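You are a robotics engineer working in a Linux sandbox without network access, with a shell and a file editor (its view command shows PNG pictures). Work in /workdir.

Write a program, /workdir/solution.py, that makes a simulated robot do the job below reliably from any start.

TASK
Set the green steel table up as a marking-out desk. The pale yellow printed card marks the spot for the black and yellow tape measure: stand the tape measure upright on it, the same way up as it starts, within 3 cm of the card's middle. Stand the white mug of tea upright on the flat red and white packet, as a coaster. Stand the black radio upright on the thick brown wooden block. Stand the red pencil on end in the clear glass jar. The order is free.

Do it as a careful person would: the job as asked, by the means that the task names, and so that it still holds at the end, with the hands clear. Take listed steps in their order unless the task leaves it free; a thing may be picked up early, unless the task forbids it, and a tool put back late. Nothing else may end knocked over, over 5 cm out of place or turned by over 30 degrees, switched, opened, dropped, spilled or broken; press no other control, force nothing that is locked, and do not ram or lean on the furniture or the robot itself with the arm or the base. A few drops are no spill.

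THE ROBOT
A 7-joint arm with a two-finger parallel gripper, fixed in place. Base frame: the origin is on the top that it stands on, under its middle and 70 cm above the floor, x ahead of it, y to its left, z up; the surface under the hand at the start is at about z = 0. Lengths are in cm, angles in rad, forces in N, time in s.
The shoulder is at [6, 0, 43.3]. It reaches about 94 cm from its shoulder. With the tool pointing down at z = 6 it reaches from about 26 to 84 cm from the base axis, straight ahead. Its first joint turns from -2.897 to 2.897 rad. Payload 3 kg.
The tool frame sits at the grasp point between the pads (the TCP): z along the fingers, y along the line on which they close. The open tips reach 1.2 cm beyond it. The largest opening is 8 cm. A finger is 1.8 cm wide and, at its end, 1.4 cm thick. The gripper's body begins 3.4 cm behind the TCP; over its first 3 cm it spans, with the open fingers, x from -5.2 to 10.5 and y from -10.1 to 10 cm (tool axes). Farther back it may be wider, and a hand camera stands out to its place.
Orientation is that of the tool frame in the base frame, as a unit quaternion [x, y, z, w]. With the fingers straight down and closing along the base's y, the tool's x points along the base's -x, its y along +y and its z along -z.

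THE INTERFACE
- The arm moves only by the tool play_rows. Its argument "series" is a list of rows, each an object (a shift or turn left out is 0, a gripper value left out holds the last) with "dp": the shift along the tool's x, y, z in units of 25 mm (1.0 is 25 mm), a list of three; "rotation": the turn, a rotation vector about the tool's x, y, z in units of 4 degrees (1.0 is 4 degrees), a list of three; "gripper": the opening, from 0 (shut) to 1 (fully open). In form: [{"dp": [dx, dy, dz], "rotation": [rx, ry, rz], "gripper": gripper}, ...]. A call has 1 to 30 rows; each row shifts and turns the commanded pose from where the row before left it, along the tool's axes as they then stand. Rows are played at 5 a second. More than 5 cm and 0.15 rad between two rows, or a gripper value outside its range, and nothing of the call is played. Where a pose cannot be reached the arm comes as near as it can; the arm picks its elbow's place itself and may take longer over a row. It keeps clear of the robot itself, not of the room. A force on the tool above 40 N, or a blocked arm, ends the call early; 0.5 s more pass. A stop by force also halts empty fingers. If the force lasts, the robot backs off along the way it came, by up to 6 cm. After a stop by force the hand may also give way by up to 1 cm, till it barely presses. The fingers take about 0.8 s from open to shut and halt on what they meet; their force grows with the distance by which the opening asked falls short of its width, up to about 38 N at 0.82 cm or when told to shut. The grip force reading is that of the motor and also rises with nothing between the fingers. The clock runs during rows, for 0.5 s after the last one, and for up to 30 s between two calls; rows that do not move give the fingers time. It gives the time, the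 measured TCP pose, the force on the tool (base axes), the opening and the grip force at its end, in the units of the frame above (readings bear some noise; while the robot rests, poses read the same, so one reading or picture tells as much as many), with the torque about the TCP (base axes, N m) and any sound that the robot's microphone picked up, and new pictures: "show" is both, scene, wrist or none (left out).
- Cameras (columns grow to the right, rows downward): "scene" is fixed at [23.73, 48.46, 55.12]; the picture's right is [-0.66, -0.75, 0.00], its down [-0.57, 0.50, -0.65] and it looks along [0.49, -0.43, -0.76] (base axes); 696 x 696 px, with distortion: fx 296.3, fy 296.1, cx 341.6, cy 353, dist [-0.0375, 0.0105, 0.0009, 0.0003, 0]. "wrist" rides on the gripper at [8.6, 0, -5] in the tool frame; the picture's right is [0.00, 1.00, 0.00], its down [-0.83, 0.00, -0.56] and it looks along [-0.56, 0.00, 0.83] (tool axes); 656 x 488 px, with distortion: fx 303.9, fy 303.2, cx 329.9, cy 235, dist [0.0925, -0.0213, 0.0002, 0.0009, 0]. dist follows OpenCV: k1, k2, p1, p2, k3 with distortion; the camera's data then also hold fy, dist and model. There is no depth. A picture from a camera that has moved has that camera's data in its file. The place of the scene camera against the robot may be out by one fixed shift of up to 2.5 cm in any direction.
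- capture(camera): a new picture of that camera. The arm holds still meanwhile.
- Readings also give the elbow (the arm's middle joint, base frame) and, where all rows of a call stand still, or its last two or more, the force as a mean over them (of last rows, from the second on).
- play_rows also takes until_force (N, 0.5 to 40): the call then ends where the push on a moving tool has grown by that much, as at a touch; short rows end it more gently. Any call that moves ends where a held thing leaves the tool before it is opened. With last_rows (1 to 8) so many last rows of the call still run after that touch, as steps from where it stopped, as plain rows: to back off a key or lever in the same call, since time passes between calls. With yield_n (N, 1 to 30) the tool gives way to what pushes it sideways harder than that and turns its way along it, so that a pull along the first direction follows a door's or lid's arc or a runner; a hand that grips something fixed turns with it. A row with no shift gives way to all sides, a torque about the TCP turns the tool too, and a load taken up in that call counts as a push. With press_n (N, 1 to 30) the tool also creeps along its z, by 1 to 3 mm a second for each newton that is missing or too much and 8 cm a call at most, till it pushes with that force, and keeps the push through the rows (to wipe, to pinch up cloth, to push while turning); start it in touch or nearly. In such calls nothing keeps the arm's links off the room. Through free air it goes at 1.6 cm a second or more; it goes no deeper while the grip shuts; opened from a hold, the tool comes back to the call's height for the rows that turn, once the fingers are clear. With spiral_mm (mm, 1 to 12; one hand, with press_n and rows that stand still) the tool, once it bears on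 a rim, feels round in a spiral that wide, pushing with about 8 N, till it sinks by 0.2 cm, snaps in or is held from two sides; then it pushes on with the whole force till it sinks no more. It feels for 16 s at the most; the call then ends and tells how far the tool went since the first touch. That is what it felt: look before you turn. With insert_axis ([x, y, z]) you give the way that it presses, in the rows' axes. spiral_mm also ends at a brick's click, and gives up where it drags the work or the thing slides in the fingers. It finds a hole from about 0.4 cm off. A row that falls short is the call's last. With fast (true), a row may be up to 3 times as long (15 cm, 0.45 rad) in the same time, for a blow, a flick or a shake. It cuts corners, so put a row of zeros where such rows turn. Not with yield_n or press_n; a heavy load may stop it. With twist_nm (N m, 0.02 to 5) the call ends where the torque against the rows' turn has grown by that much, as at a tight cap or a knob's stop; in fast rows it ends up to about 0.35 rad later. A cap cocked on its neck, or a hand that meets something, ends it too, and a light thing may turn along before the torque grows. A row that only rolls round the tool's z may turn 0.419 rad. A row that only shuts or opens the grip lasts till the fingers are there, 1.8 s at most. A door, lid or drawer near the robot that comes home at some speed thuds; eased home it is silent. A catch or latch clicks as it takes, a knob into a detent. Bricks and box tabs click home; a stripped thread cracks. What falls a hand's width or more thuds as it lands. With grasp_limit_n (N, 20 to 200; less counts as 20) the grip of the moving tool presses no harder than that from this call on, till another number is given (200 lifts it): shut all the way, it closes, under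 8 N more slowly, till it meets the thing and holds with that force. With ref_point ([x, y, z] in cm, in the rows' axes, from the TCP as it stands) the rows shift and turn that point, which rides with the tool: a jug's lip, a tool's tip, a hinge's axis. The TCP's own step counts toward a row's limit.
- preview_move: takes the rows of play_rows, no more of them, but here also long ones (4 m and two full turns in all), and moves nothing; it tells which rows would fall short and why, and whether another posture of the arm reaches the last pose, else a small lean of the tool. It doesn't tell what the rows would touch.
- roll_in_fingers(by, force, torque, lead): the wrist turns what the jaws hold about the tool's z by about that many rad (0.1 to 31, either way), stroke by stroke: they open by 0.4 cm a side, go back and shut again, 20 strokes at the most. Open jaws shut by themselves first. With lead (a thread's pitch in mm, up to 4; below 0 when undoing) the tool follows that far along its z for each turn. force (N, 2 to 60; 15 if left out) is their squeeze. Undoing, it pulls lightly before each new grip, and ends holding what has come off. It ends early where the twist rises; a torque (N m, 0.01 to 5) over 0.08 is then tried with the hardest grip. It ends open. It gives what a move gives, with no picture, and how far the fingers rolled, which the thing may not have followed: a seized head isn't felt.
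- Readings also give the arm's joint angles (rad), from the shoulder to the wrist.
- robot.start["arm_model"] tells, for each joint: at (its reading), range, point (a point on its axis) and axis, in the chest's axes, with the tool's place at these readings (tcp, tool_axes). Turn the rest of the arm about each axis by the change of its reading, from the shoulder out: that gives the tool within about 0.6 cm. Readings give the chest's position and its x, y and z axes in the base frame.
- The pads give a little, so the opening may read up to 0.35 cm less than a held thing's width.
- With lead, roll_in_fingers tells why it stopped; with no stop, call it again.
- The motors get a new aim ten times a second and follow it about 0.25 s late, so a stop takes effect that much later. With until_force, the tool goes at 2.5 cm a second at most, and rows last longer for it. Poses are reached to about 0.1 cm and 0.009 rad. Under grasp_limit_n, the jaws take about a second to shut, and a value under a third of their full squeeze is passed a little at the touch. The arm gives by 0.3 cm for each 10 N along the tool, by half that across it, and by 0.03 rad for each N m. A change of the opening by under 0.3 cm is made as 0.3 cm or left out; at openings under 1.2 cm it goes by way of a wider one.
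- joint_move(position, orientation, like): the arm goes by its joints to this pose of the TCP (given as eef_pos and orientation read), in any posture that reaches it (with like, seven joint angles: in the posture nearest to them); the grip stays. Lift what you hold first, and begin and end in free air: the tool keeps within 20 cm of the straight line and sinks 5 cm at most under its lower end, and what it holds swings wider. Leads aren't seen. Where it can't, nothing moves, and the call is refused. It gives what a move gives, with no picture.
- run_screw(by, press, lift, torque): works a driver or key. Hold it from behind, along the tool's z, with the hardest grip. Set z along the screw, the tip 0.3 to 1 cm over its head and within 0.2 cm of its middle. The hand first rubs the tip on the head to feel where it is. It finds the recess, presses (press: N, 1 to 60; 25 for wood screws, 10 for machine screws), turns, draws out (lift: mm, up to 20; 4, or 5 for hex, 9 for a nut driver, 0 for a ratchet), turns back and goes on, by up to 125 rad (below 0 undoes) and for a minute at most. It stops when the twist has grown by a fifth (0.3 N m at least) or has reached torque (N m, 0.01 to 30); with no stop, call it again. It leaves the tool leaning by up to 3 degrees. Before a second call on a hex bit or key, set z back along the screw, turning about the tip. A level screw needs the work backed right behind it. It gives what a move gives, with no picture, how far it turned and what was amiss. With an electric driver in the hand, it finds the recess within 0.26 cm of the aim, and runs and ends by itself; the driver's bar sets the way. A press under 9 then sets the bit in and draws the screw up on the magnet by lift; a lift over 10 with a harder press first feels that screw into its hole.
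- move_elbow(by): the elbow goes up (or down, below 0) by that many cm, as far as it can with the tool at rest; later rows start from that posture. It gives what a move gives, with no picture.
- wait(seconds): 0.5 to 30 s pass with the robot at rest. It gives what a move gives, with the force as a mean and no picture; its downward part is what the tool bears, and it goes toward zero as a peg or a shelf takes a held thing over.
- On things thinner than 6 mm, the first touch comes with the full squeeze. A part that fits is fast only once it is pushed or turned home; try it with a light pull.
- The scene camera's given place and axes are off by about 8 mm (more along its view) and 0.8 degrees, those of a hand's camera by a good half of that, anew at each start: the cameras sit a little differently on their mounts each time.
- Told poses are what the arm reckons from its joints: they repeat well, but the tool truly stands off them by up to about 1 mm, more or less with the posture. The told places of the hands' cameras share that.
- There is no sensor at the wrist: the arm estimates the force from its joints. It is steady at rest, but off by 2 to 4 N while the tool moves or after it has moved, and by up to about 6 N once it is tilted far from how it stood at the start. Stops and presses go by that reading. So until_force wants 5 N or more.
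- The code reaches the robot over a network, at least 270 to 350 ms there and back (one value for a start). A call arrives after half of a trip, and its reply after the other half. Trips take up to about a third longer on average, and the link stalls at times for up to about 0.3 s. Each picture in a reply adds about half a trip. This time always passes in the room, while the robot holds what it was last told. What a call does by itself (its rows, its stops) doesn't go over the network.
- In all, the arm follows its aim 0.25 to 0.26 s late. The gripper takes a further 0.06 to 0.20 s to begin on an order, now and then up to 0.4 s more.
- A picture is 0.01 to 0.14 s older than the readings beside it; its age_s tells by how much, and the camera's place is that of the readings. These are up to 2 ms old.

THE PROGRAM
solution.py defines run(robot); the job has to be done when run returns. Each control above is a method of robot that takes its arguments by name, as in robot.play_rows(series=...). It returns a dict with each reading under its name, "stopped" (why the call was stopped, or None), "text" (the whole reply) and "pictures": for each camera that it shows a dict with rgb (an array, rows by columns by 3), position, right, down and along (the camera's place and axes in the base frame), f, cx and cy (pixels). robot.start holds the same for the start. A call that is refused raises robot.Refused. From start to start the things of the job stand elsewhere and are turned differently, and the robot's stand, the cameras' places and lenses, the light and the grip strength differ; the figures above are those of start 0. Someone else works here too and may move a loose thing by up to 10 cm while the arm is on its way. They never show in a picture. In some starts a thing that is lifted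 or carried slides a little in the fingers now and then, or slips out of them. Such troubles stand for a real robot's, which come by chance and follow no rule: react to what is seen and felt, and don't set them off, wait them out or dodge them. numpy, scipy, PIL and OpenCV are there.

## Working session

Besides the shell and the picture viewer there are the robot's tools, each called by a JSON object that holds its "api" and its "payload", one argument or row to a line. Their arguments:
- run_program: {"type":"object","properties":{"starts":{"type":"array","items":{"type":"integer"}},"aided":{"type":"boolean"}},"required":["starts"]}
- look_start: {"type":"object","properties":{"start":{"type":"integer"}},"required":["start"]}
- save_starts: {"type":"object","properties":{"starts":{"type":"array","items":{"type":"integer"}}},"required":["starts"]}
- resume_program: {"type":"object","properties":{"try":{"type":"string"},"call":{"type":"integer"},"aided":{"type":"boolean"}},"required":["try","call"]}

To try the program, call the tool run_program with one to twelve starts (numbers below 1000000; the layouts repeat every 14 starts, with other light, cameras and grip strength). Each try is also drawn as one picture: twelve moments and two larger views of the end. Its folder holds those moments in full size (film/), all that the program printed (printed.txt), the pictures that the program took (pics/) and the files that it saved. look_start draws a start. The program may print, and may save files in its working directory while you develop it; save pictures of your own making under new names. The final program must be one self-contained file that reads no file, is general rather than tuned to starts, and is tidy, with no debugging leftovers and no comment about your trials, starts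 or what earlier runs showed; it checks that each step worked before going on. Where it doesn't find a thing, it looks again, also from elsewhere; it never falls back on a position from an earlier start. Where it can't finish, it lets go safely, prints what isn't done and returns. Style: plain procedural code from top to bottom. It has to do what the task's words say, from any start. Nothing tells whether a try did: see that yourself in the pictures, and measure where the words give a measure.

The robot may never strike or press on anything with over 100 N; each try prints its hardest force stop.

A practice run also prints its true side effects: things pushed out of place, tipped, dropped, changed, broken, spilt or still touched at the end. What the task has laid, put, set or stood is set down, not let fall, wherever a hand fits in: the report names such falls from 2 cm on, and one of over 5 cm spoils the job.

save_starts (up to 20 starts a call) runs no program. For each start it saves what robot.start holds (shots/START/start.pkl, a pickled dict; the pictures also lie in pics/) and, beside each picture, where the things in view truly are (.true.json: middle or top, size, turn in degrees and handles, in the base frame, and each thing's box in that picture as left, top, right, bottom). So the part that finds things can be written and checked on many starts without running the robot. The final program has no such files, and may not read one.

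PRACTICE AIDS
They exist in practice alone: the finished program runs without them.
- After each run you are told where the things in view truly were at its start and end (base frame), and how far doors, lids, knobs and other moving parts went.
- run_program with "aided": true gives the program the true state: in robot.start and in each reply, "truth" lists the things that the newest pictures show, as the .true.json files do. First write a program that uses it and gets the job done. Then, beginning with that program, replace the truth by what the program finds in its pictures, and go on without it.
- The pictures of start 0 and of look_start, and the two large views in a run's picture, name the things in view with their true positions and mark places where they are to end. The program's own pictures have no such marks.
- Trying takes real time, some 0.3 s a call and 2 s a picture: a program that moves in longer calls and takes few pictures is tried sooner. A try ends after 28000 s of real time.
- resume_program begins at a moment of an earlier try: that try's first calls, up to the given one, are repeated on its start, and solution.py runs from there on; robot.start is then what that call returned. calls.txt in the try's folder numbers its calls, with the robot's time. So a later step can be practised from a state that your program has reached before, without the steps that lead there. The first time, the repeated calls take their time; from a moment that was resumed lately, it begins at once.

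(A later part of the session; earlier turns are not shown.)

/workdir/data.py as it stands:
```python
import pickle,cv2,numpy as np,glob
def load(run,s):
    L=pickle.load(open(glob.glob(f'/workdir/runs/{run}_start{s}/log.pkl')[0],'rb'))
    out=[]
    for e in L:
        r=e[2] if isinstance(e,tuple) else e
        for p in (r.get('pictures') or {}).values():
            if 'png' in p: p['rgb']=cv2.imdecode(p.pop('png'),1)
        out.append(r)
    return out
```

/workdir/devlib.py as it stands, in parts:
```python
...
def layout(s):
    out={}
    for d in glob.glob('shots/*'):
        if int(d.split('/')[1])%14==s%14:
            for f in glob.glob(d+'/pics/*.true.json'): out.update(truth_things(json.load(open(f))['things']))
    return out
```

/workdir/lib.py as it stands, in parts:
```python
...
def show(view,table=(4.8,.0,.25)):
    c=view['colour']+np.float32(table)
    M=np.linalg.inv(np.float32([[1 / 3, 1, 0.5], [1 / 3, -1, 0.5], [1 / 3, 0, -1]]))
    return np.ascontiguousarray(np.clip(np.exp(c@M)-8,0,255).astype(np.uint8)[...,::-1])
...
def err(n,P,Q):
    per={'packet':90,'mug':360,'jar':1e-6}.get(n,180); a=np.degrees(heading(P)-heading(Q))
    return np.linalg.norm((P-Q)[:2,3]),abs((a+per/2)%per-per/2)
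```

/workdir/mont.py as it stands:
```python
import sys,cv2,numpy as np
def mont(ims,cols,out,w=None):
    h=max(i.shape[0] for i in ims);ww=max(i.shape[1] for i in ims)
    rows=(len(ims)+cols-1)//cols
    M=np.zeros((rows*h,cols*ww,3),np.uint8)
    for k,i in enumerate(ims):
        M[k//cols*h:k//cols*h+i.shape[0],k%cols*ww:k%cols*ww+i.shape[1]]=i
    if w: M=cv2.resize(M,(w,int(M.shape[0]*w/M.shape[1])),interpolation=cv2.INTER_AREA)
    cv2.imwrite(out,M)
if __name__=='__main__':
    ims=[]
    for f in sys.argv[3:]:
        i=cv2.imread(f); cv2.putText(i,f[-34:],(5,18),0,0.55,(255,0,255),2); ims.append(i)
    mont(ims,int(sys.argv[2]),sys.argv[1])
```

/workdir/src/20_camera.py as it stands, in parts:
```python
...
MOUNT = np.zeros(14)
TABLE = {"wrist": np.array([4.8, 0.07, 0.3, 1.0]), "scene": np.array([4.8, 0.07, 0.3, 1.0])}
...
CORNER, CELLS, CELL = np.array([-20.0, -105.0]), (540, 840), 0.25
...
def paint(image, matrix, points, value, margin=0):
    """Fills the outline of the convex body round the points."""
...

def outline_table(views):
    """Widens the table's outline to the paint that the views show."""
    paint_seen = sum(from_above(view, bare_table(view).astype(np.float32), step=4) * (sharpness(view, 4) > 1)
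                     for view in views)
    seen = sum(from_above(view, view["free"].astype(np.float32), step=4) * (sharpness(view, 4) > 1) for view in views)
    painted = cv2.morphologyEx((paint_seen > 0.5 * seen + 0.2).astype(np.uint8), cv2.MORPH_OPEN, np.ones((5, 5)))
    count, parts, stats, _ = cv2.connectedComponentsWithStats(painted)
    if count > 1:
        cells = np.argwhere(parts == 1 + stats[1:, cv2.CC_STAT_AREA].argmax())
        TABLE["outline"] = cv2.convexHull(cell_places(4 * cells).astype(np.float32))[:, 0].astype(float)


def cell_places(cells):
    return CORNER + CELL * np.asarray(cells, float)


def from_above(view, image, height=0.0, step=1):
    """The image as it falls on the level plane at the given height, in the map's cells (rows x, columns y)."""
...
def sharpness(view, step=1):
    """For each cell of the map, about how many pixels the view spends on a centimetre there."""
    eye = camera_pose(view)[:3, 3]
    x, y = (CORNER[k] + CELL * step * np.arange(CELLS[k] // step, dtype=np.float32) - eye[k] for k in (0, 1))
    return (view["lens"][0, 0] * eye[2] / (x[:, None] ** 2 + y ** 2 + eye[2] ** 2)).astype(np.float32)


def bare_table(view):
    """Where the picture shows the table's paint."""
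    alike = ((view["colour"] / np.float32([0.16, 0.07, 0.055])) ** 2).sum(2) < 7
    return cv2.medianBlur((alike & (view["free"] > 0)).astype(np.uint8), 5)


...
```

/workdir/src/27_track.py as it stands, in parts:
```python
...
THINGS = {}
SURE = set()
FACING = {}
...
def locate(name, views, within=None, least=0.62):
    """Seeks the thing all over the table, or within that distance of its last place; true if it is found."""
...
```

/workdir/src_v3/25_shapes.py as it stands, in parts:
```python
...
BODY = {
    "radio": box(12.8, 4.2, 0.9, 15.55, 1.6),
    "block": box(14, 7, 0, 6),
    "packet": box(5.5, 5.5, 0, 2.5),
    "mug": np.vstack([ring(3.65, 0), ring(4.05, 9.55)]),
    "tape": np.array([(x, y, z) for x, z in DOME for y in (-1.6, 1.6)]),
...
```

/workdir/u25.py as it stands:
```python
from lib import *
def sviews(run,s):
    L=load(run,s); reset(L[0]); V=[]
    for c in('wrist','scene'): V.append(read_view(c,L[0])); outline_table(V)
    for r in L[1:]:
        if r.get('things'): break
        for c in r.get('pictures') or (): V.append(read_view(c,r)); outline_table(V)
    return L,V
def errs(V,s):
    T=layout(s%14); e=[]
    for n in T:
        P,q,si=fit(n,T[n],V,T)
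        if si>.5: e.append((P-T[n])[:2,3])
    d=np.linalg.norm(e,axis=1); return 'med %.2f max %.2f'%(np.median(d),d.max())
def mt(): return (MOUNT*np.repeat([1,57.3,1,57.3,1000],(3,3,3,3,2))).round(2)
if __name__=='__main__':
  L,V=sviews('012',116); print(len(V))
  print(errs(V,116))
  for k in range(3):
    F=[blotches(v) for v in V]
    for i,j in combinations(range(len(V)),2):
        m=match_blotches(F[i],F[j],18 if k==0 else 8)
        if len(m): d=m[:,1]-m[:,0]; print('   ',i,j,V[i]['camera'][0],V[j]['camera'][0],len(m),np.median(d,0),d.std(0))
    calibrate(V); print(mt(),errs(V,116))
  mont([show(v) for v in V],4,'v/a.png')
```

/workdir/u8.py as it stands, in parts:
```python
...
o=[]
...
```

View /workdir/v/a.png

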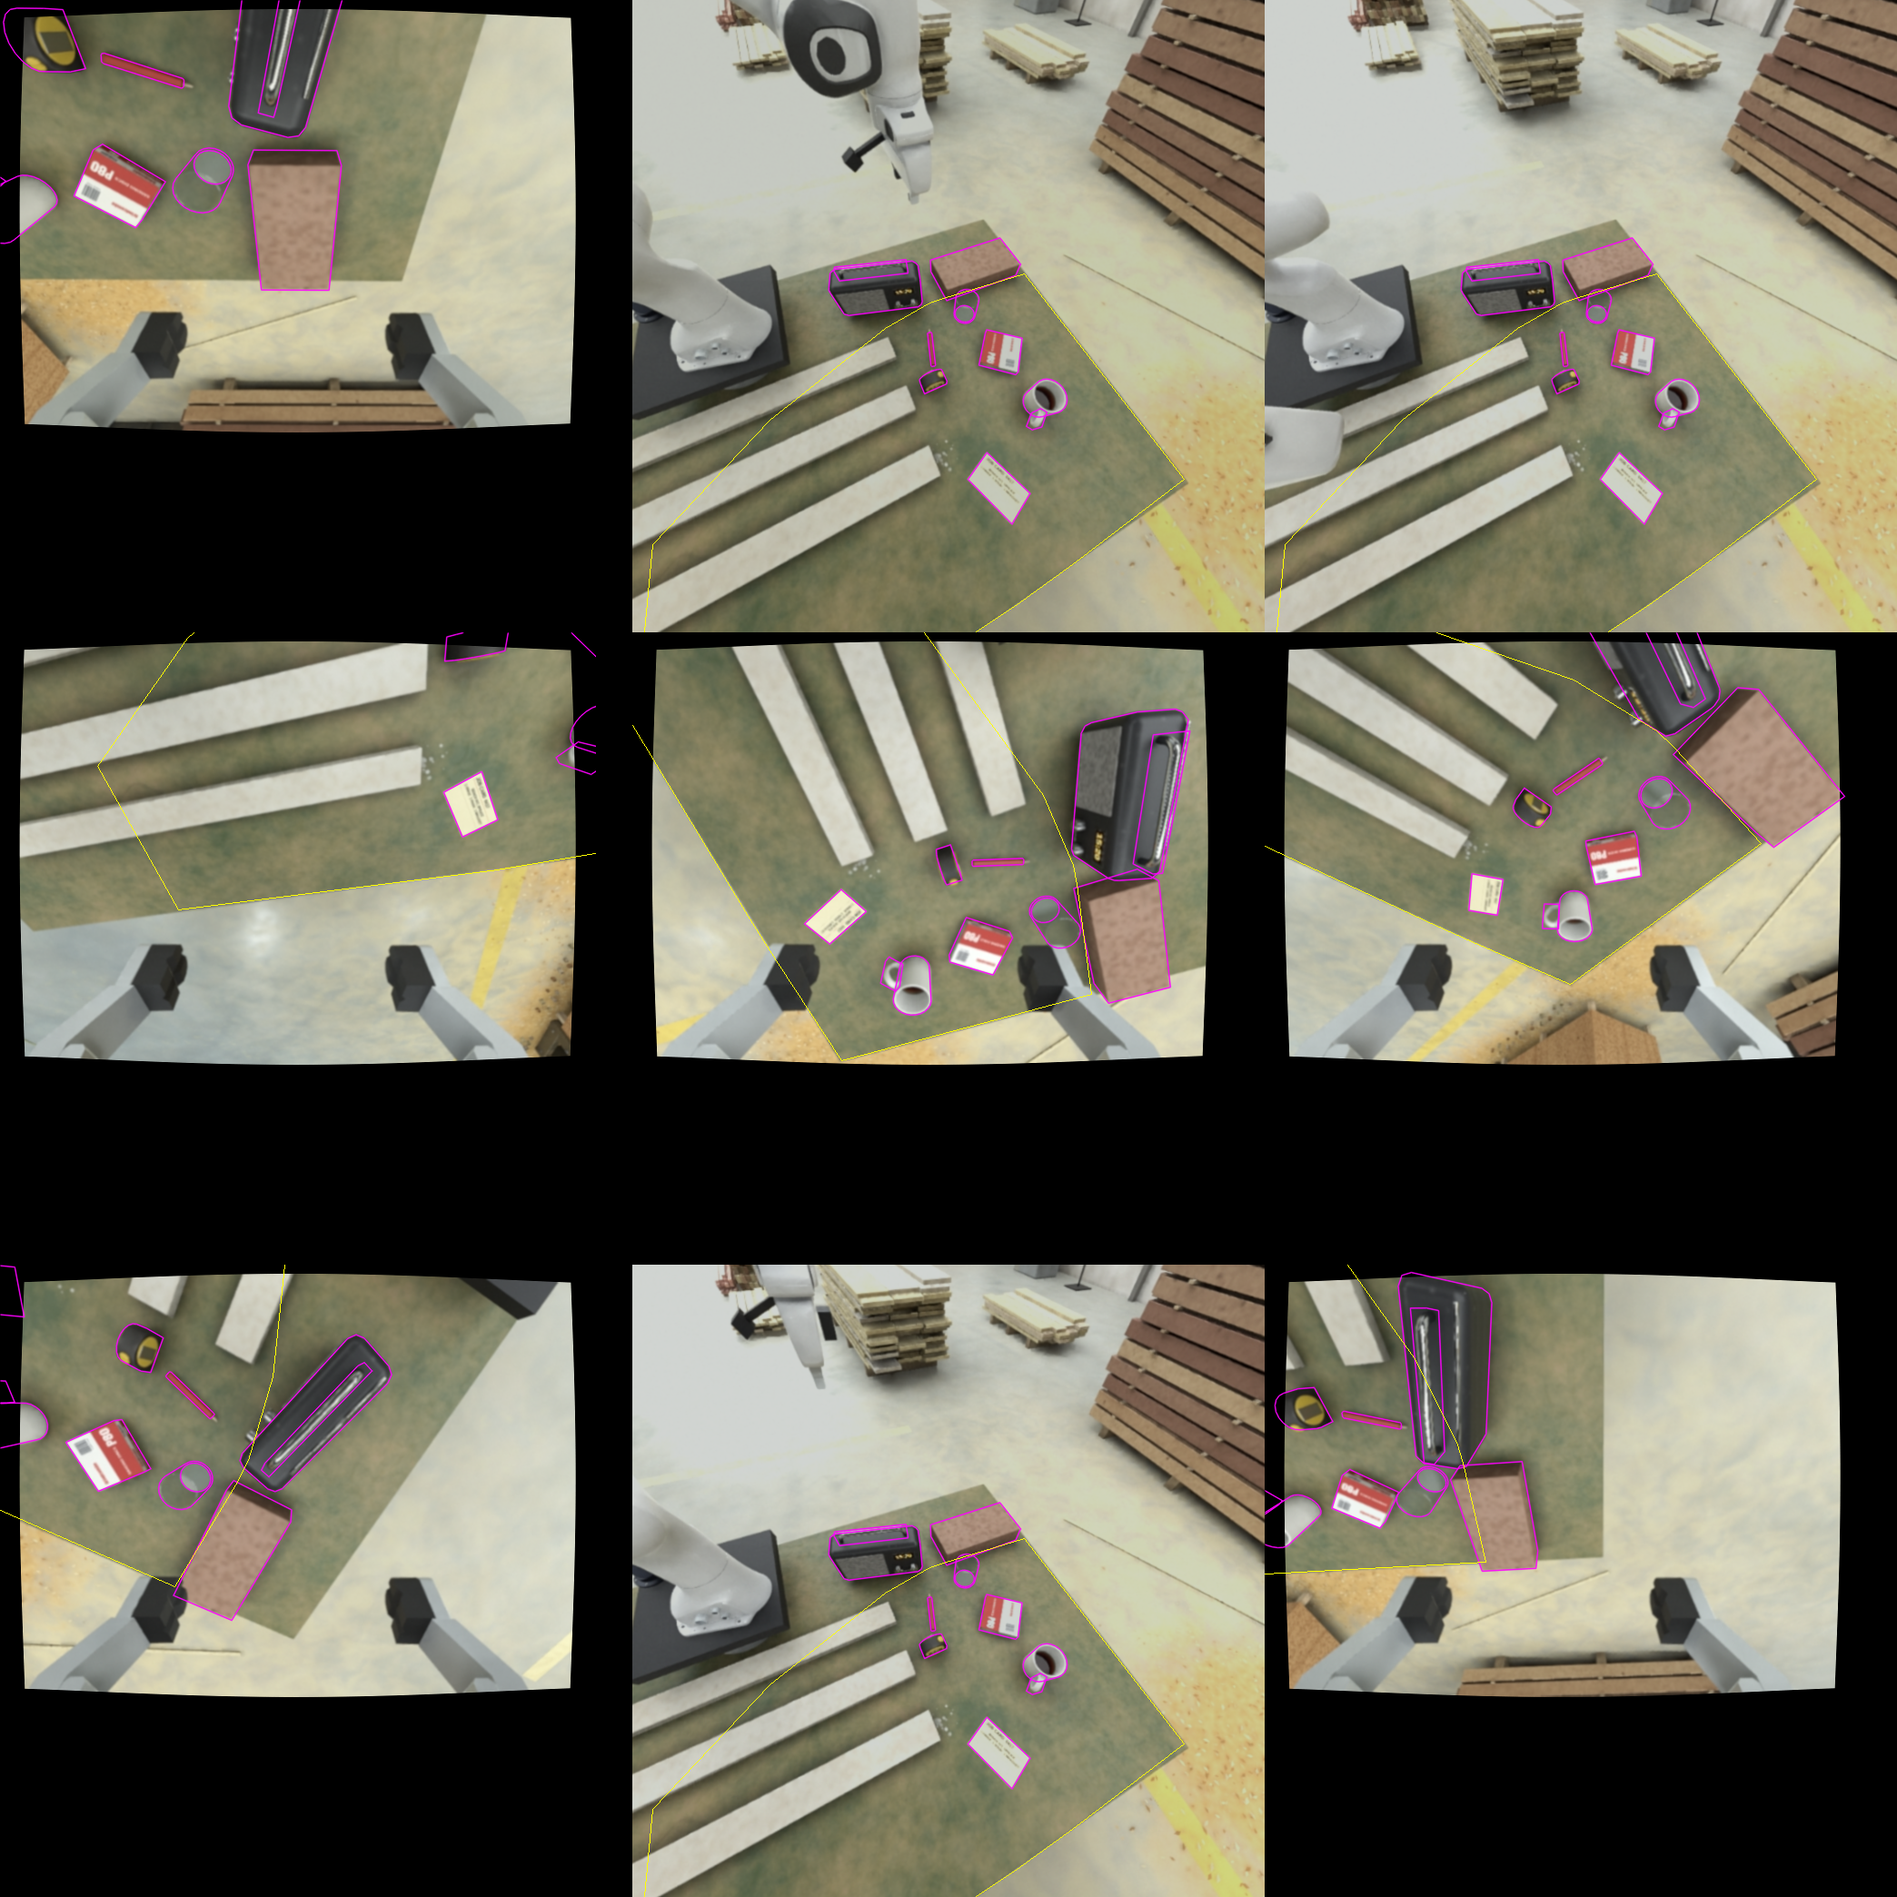

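```bash
cd /workdir && python - <<'E'
import re
p='src/20_camera.py'; s=open(p).read()
old=s[s.index('def outline_table'):s.index('def cell_places')]
new='''def outline_table(views):
    """Widens the table's outline to the paint that the views show, also where things that lie on it part the paint."""
    paint_seen = sum(from_above(view, bare_table(view).astype(np.float32), step=4) * (sharpness(view, 4) > 1)
                     for view in views)
    seen = sum(from_above(view, view["free"].astype(np.float32), step=4) * (sharpness(view, 4) > 1) for view in views)
    painted = cv2.morphologyEx((paint_seen > 0.5 * seen + 0.2).astype(np.uint8), cv2.MORPH_OPEN, np.ones((5, 5)))
    if painted.any():
        parts = cv2.connectedComponents(cv2.dilate(painted, np.ones((19, 19))))[1] * painted
        cells = np.argwhere(parts == 1 + np.bincount(parts.ravel())[1:].argmax())
        TABLE["outline"] = cv2.convexHull(cell_places(4 * cells).astype(np.float32))[:, 0].astype(float)


'''
open(p,'w').write(s.replace(old,new))
E
cat > u41.py <<'E'
from u25 import *
import re
runs=[re.search(r'(\d+)_start(\d+)',f).groups() for f in sorted(glob.glob('runs/01[1-4]_start*/dev.txt')+glob.glob('runs/007_start*/dev.txt'))]
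out={}
for run,s in runs[int(sys.argv[1])::2]:
    s=int(s); L,V=sviews(run,s); M,T0,_=pickle.load(open(f'runs/{run}_start{s}/state.pkl','rb'))
    MOUNT[:]=np.r_[M['wrist'],M['scene'],0,0] if isinstance(M,dict) else M
    outline_table(V); T=layout(s%14); o=TABLE['outline'].copy()
    THINGS.clear(); SURE.clear(); FACING.clear()
    res=[n for n in BODY if not locate(n,V)]
    bad=[(n,np.round(err(n,THINGS[n],T[n]),1)) for n in THINGS if err(n,THINGS[n],T[n])[0]>.8 or err(n,THINGS[n],T[n])[1]>8]
    m=min(cv2.pointPolygonTest(o.astype(np.float32),[float(x) for x in P[:2,3]],True) for P in T.values())
    print(s,s%14,'area old %.0f new %.0f margin %.1f'%(cv2.contourArea(T0['outline'].astype(np.float32)),cv2.contourArea(o.astype(np.float32)),m),res,bad,flush=True)
    out[s]=(T0['outline'],o)
pickle.dump(out,open('v/o%s.pkl'%sys.argv[1],'wb'))
E
export OMP_NUM_THREADS=1; (python u41.py 0 > v/o0.txt 2>&1 &  python u41.py 1 > v/o1.txt 2>&1; wait); cat v/o0.txt v/o1.txt | sort -n -k2
```

```text
                                                                                  ~^^^
                                                                                  ~^^^
    bad=[(n,np.round(err(n,THINGS[n],T[n]),1)) for n in THINGS if err(n,THINGS[n],T[n])[0]>.8 or err(n,THINGS[n],T[n])[1]>8]
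    bad=[(n,np.round(err(n,THINGS[n],T[n]),1)) for n in THINGS if err(n,THINGS[n],T[n])[0]>.8 or err(n,THINGS[n],T[n])[1]>8]
  File "/workdir/u41.py", line 11, in <module>
  File "/workdir/u41.py", line 11, in <module>
0 0 area old 13276 new 13636 margin 0.1 [] []
KeyError: 'jar'
KeyError: 'jar'
Traceback (most recent call last):
Traceback (most recent call last):
```

```bash
cd /workdir && cat devlib.py | head -50; sed -i 's/for n in THINGS if err/for n in THINGS if n in T and (err/; s/\[1\]>8\]/[1]>8)]/' u41.py; export OMP_NUM_THREADS=1; (python u41.py 0 > v/o0.txt 2>&1 &  python u41.py 1 > v/o1.txt 2>&1; wait); cat v/o0.txt v/o1.txt | sort -n -k2
```

```text
import pickle,json,glob,time,numpy as np,cv2
from itertools import product,permutations
from scipy.spatial.transform import Rotation
from scipy.optimize import least_squares
NAMES={'tape measure':'tape','job card':'card','mug':'mug','disc packet':'packet','radio':'radio','timber offcut':'block','carpenter pencil':'pencil','brush jar':'jar'}
def truth_things(tr):
    out={}
    for t in tr:
        if 'centre' in t and t['name'] in NAMES:
            n=NAMES[t['name']]; P=np.eye(4); P[:3,:3]=Rotation.from_euler('z',t['yaw'],degrees=True).as_matrix(); P[:2,3]=t['centre'][:2]; P[2,3]=t['foot_top_z'][0]
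            if n=='mug': P[:3,3]-=1.75*P[:3,0]
            out[n]=P
    return out
def layout(s):
    out={}
    for d in glob.glob('shots/*'):
        if int(d.split('/')[1])%14==s%14:
            for f in glob.glob(d+'/pics/*.true.json'): out.update(truth_things(json.load(open(f))['things']))
    return out
0 0 area old 13276 new 13636 margin 0.1 [] []
112 0 area old 12760 new 13386 margin -1.1 [] []
126 0 area old 12430 new 22304 margin 6.5 [] []
140 0 area old 12763 new 12763 margin 4.0 [] []
113 1 area old 12318 new 14966 margin 21.5 [] []
127 1 area old 10810 new 11058 margin 13.1 ['card'] []
114 2 area old 14446 new 15510 margin 12.0 [] []
128 2 area old 14516 new 15444 margin 12.0 [] [('tape', array([ 0.3, 13.5]))]
2 2 area old 14692 new 14736 margin 12.0 [] []
115 3 area old 14362 new 15252 margin 11.3 [] []
129 3 area old 14405 new 14400 margin 11.8 [] []
3 3 area old 14282 new 14282 margin 11.3 [] []
116 4 area old 11461 new 14192 margin 11.9 [] [('mug', array([1.1, 1. ]))]
130 4 area old 11370 new 13626 margin 12.4 [] []
144 4 area old 11230 new 21442 margin 16.9 ['mug'] [('tape', array([0.2, 9.2]))]
4 4 area old 11521 new 13865 margin 11.9 [] []
117 5 area old 10426 new 25756 margin 27.6 ['mug', 'jar'] []
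131 5 area old 11020 new 17735 margin 3.1 [] []
5 5 area old 9948 new 10320 margin 3.1 [] []
104 6 area old 14274 new 14304 margin 15.3 ['card'] []
118 6 area old 14191 new 14306 margin 15.3 [] []
105 7 area old 7109 new 9778 margin 6.5 [] []
119 7 area old 11208 new 14166 margin 7.3 [] []
133 7 area old 6289 new 10364 margin 5.2 [] []
7 7 area old 7164 new 10036 margin 10.5 [] []
120 8 area old 10867 new 13252 margin 16.8 [] []
8 8 area old 11000 new 11000 margin 16.8 [] []
107 9 area old 11174 new 13806 margin 22.6 [] []
121 9 area old 11136 new 11136 margin 15.8 [] []
135 9 area old 11236 new 13620 margin 22.6 [] []
108 10 area old 9821 new 13386 margin 20.0 [] []
122 10 area old 9778 new 13482 margin 20.3 [] []
136 10 area old 7302 new 13082 margin 19.2 [] []
109 11 area old 10038 new 13400 margin 11.3 [] []
123 11 area old 9650 new 10982 margin 11.3 [] []
124 12 area old 10270 new 13533 margin 11.3 [] []
138 12 area old 9992 new 11182 margin 12.3 [] []
111 13 area old 8728 new 13240 margin 19.2 [] []
125 13 area old 9690 new 13556 margin 19.2 [] []
```

```bash
cd /workdir && cat > u42.py <<'E'
from u25 import *
import re
runs=[re.search(r'(\d+)_start(\d+)',f).groups() for f in sorted(glob.glob('runs/01[1-4]_start*/dev.txt')+glob.glob('runs/007_start*/dev.txt'))]
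out={}
for run,s in runs[int(sys.argv[1])::2]:
    s=int(s); L,V=sviews(run,s); M,T0,_=pickle.load(open(f'runs/{run}_start{s}/state.pkl','rb'))
    MOUNT[:]=np.r_[M['wrist'],M['scene'],0,0] if isinstance(M,dict) else M
    out[s]=dict(paint=[from_above(view, bare_table(view).astype(np.float32), step=4).astype(np.float16) for view in V],
      free=[from_above(view, view['free'].astype(np.float32), step=4).astype(np.float16) for view in V], sharp=[sharpness(v,4).astype(np.float16) for v in V],
      rgb=[from_above(v,show(v)*(v['free'][...,None]>0),step=4) for v in V],old=T0['outline'],cam=[v['camera'] for v in V])
pickle.dump(out,open('v/m%s.pkl'%sys.argv[1],'wb'))
E
export OMP_NUM_THREADS=1; (python u42.py 0 &  python u42.py 1; wait)
cat > u43.py <<'E'
from lib import *
D={}
for k in (0,1): D.update(pickle.load(open(f'v/m{k}.pkl','rb')))
def mask(d):
    ok=np.array(d['sharp'])>1
    p=(np.array(d['paint'],np.float32)*ok).sum(0); s=(np.array(d['free'],np.float32)*ok).sum(0)
    return p,s
if __name__=='__main__':
  ims=[]
  for s in sorted(D,key=lambda s:(s%14,s)):
    d=D[s]; p,n=mask(d)
    painted=cv2.morphologyEx((p>0.5*n+0.2).astype(np.uint8),cv2.MORPH_OPEN,np.ones((5,5)))
    im=np.dstack([painted*255,np.clip(p*40,0,255),np.clip(n*30,0,255)]).astype(np.uint8)
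    im=cv2.resize(im,None,fx=1.5,fy=1.5); cv2.putText(im,'%d (%d)'%(s,s%14),(3,14),0,.5,(255,255,255)); ims.append(im)
  mont(ims,6,'v/a.png')
E
python u43.py
```

```text
(no output)
```

View /workdir/v/a.png

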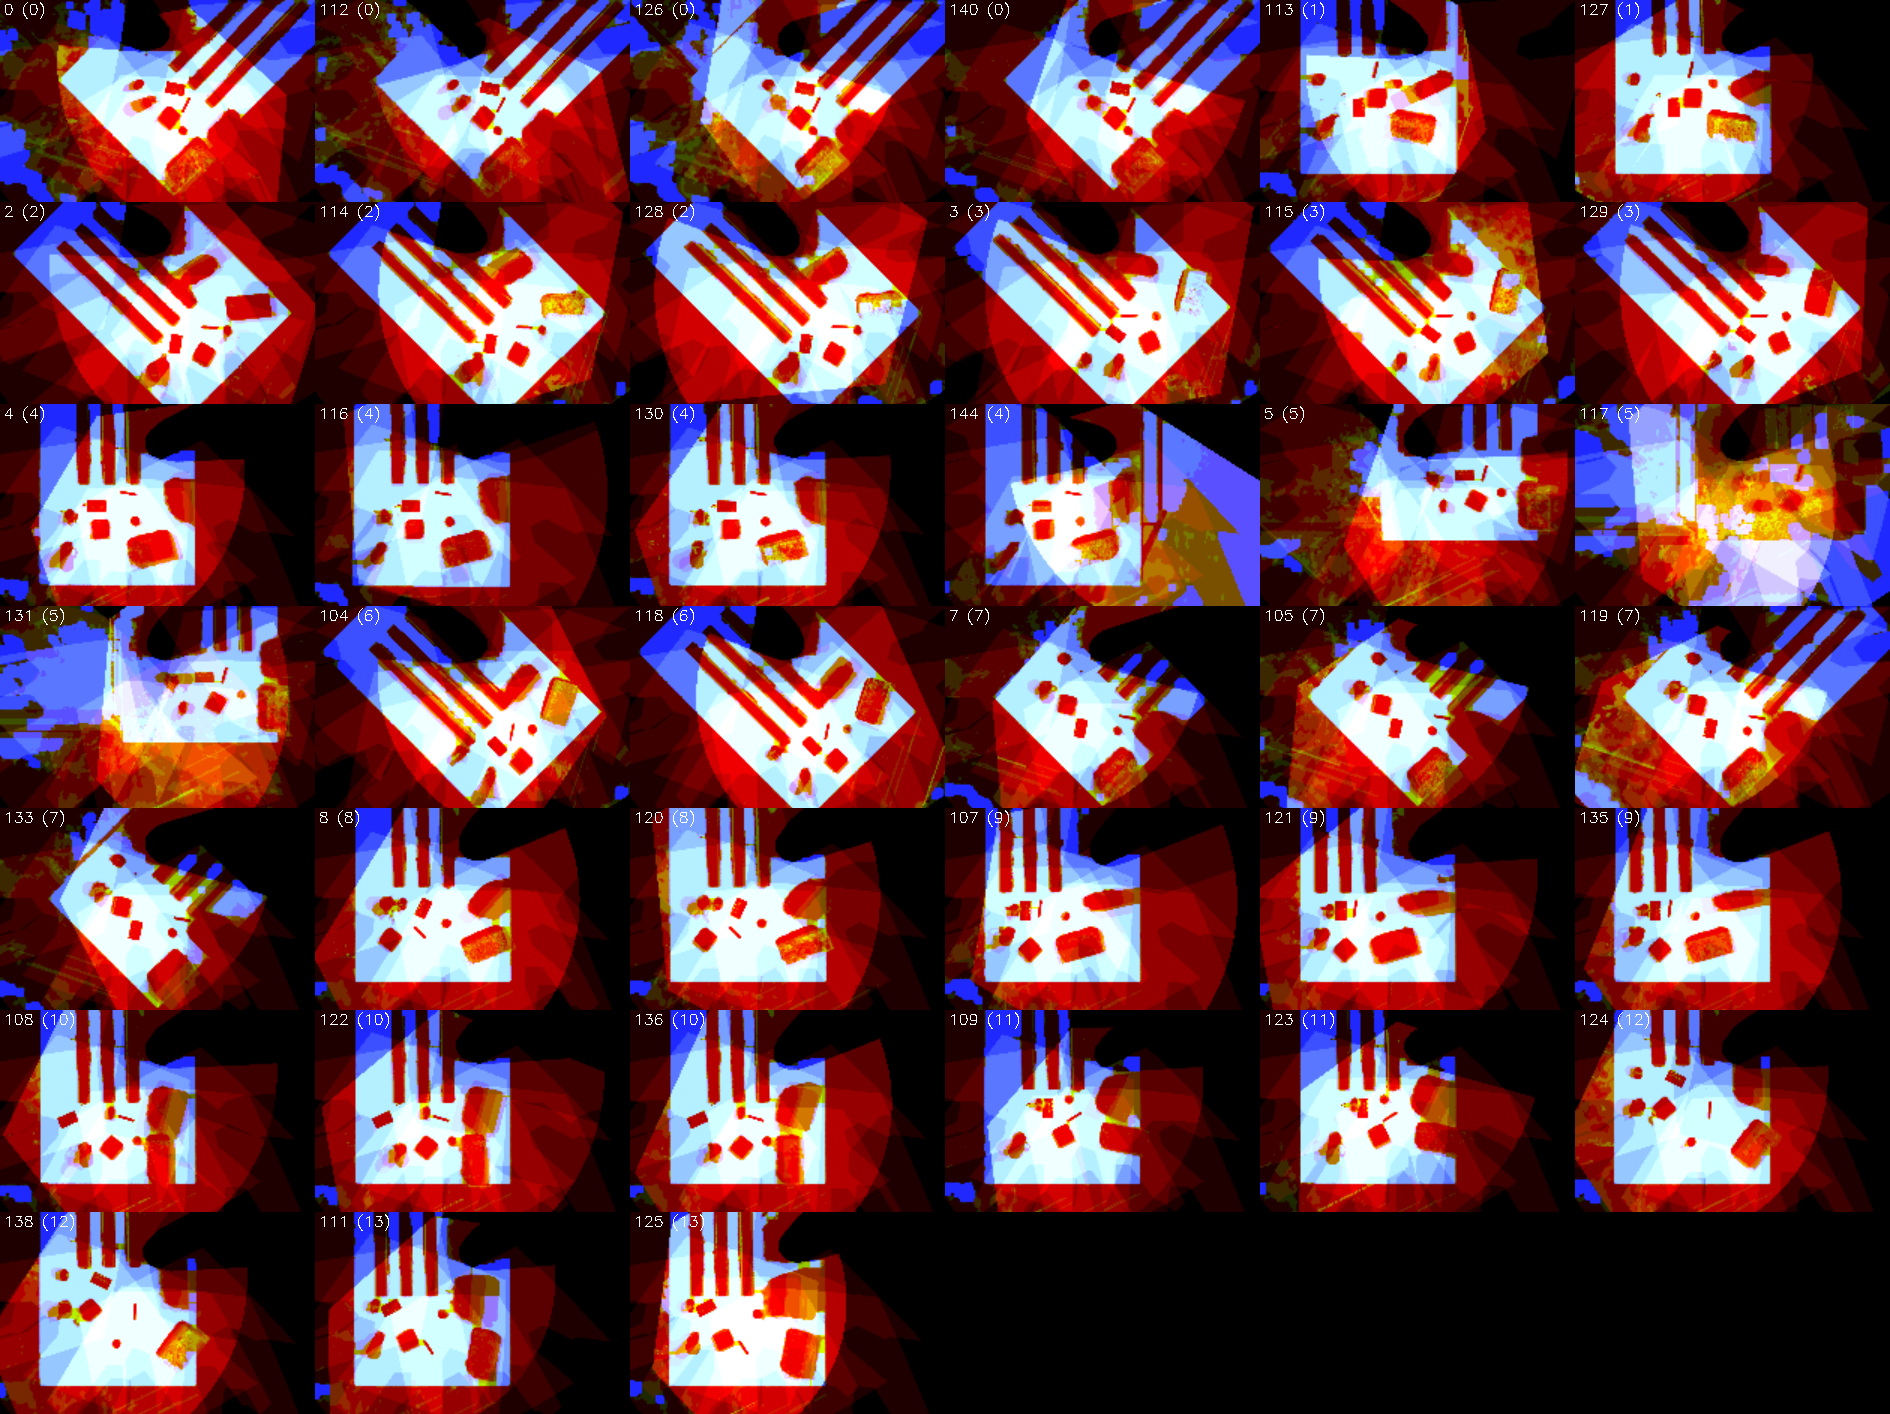

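```bash
cd /workdir && python - <<'E'
import re
p='src/20_camera.py'; s=open(p).read()
old=s[s.index('def outline_table'):s.index('def cell_places')]
new='''def outline_table(views):
    """Outlines the table: the largest patch of its paint, and those nearby that the hand camera saw more than once."""
    sharp = np.array([sharpness(view, 4) > 1 for view in views])
    hits = sharp * [from_above(view, bare_table(view).astype(np.float32), step=4) for view in views]
    seen = sharp * [from_above(view, view["free"].astype(np.float32), step=4) for view in views]
    twice = sum(hit for hit, view in zip(hits, views) if view["camera"] == "wrist") > 1.5
    painted, certain = (cv2.morphologyEx(cells.astype(np.uint8), cv2.MORPH_OPEN, np.ones((5, 5))) for cells in
                        (hits.sum(0) > 0.5 * seen.sum(0) + 0.2, twice & (hits.sum(0) > 0.75 * seen.sum(0))))
    if painted.any():
        parts = cv2.connectedComponents(painted)[1]
        largest = (parts == 1 + np.bincount(parts.ravel())[1:].argmax()).astype(np.uint8)
        cells = np.argwhere(largest | certain & cv2.dilate(largest, np.ones((61, 61))))
        TABLE["outline"] = cv2.convexHull(cell_places(4 * cells).astype(np.float32))[:, 0].astype(float)


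'''
open(p,'w').write(s.replace(old,new))
E
export OMP_NUM_THREADS=1; (python u41.py 0 > v/o0.txt 2>&1 &  python u41.py 1 > v/o1.txt 2>&1; wait); cat v/o0.txt v/o1.txt | sort -n -k2;  (python u42.py 0 &  python u42.py 1; wait)
cat >> u43.py <<'E'
  O={}
  for k in (0,1): O.update(pickle.load(open(f'v/o{k}.pkl','rb')))
  for im,s in zip(ims,sorted(D,key=lambda s:(s%14,s))):
    for o,c in zip(O[s],((0,0,0),(0,255,0))): cv2.polylines(im,[((o-CORNER)[:,::-1]*1.5).astype(np.int32)],True,c,2 if c[1]==0 else 1)
  mont(ims,6,'v/a.png')
E
python u43.py
```

```text
0 0 area old 13276 new 15688 margin 0.1 [] []
112 0 area old 12760 new 12786 margin -1.1 [] []
126 0 area old 12430 new 17244 margin 3.6 [] []
140 0 area old 12763 new 12763 margin 4.0 [] []
113 1 area old 12318 new 12318 margin 13.1 [] []
127 1 area old 10810 new 10810 margin 13.1 ['card'] []
114 2 area old 14446 new 14446 margin 12.0 [] []
128 2 area old 14516 new 14516 margin 12.0 [] [('tape', array([ 0.3, 13.5]))]
2 2 area old 14692 new 14688 margin 12.0 [] []
115 3 area old 14362 new 14362 margin 11.3 [] []
129 3 area old 14405 new 14400 margin 11.8 [] []
3 3 area old 14282 new 14282 margin 11.3 [] []
116 4 area old 11461 new 11461 margin 11.9 [] [('mug', array([1.1, 1. ]))]
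130 4 area old 11370 new 11370 margin 12.4 [] []
144 4 area old 11230 new 11230 margin 12.9 [] [('tape', array([0.2, 9.5]))]
4 4 area old 11521 new 11521 margin 11.9 [] []
117 5 area old 10426 new 10428 margin 0.3 [] []
131 5 area old 11020 new 11020 margin 3.1 [] []
5 5 area old 9948 new 9948 margin 3.1 [] []
104 6 area old 14274 new 14304 margin 15.3 ['card'] []
118 6 area old 14191 new 14191 margin 15.3 [] []
105 7 area old 7109 new 8827 margin 6.5 [] []
119 7 area old 11208 new 13556 margin 3.0 [] []
133 7 area old 6289 new 8258 margin 5.2 [] []
7 7 area old 7164 new 8770 margin 5.8 [] []
120 8 area old 10867 new 10867 margin 16.8 [] []
8 8 area old 11000 new 11000 margin 16.8 [] []
107 9 area old 11174 new 11174 margin 16.1 [] []
121 9 area old 11136 new 11136 margin 15.8 [] []
135 9 area old 11236 new 11236 margin 17.4 [] []
108 10 area old 9821 new 10750 margin 17.5 [] []
122 10 area old 9778 new 10720 margin 17.5 [] []
136 10 area old 7302 new 10182 margin 17.5 [] []
109 11 area old 10038 new 10038 margin 6.7 [] []
123 11 area old 9650 new 9650 margin 6.6 [] []
124 12 area old 10270 new 10270 margin 1.7 [] []
138 12 area old 9992 new 9992 margin 2.1 [] []
111 13 area old 8728 new 10381 margin 14.2 [] []
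125 13 area old 9690 new 9996 margin 15.3 [] []
```

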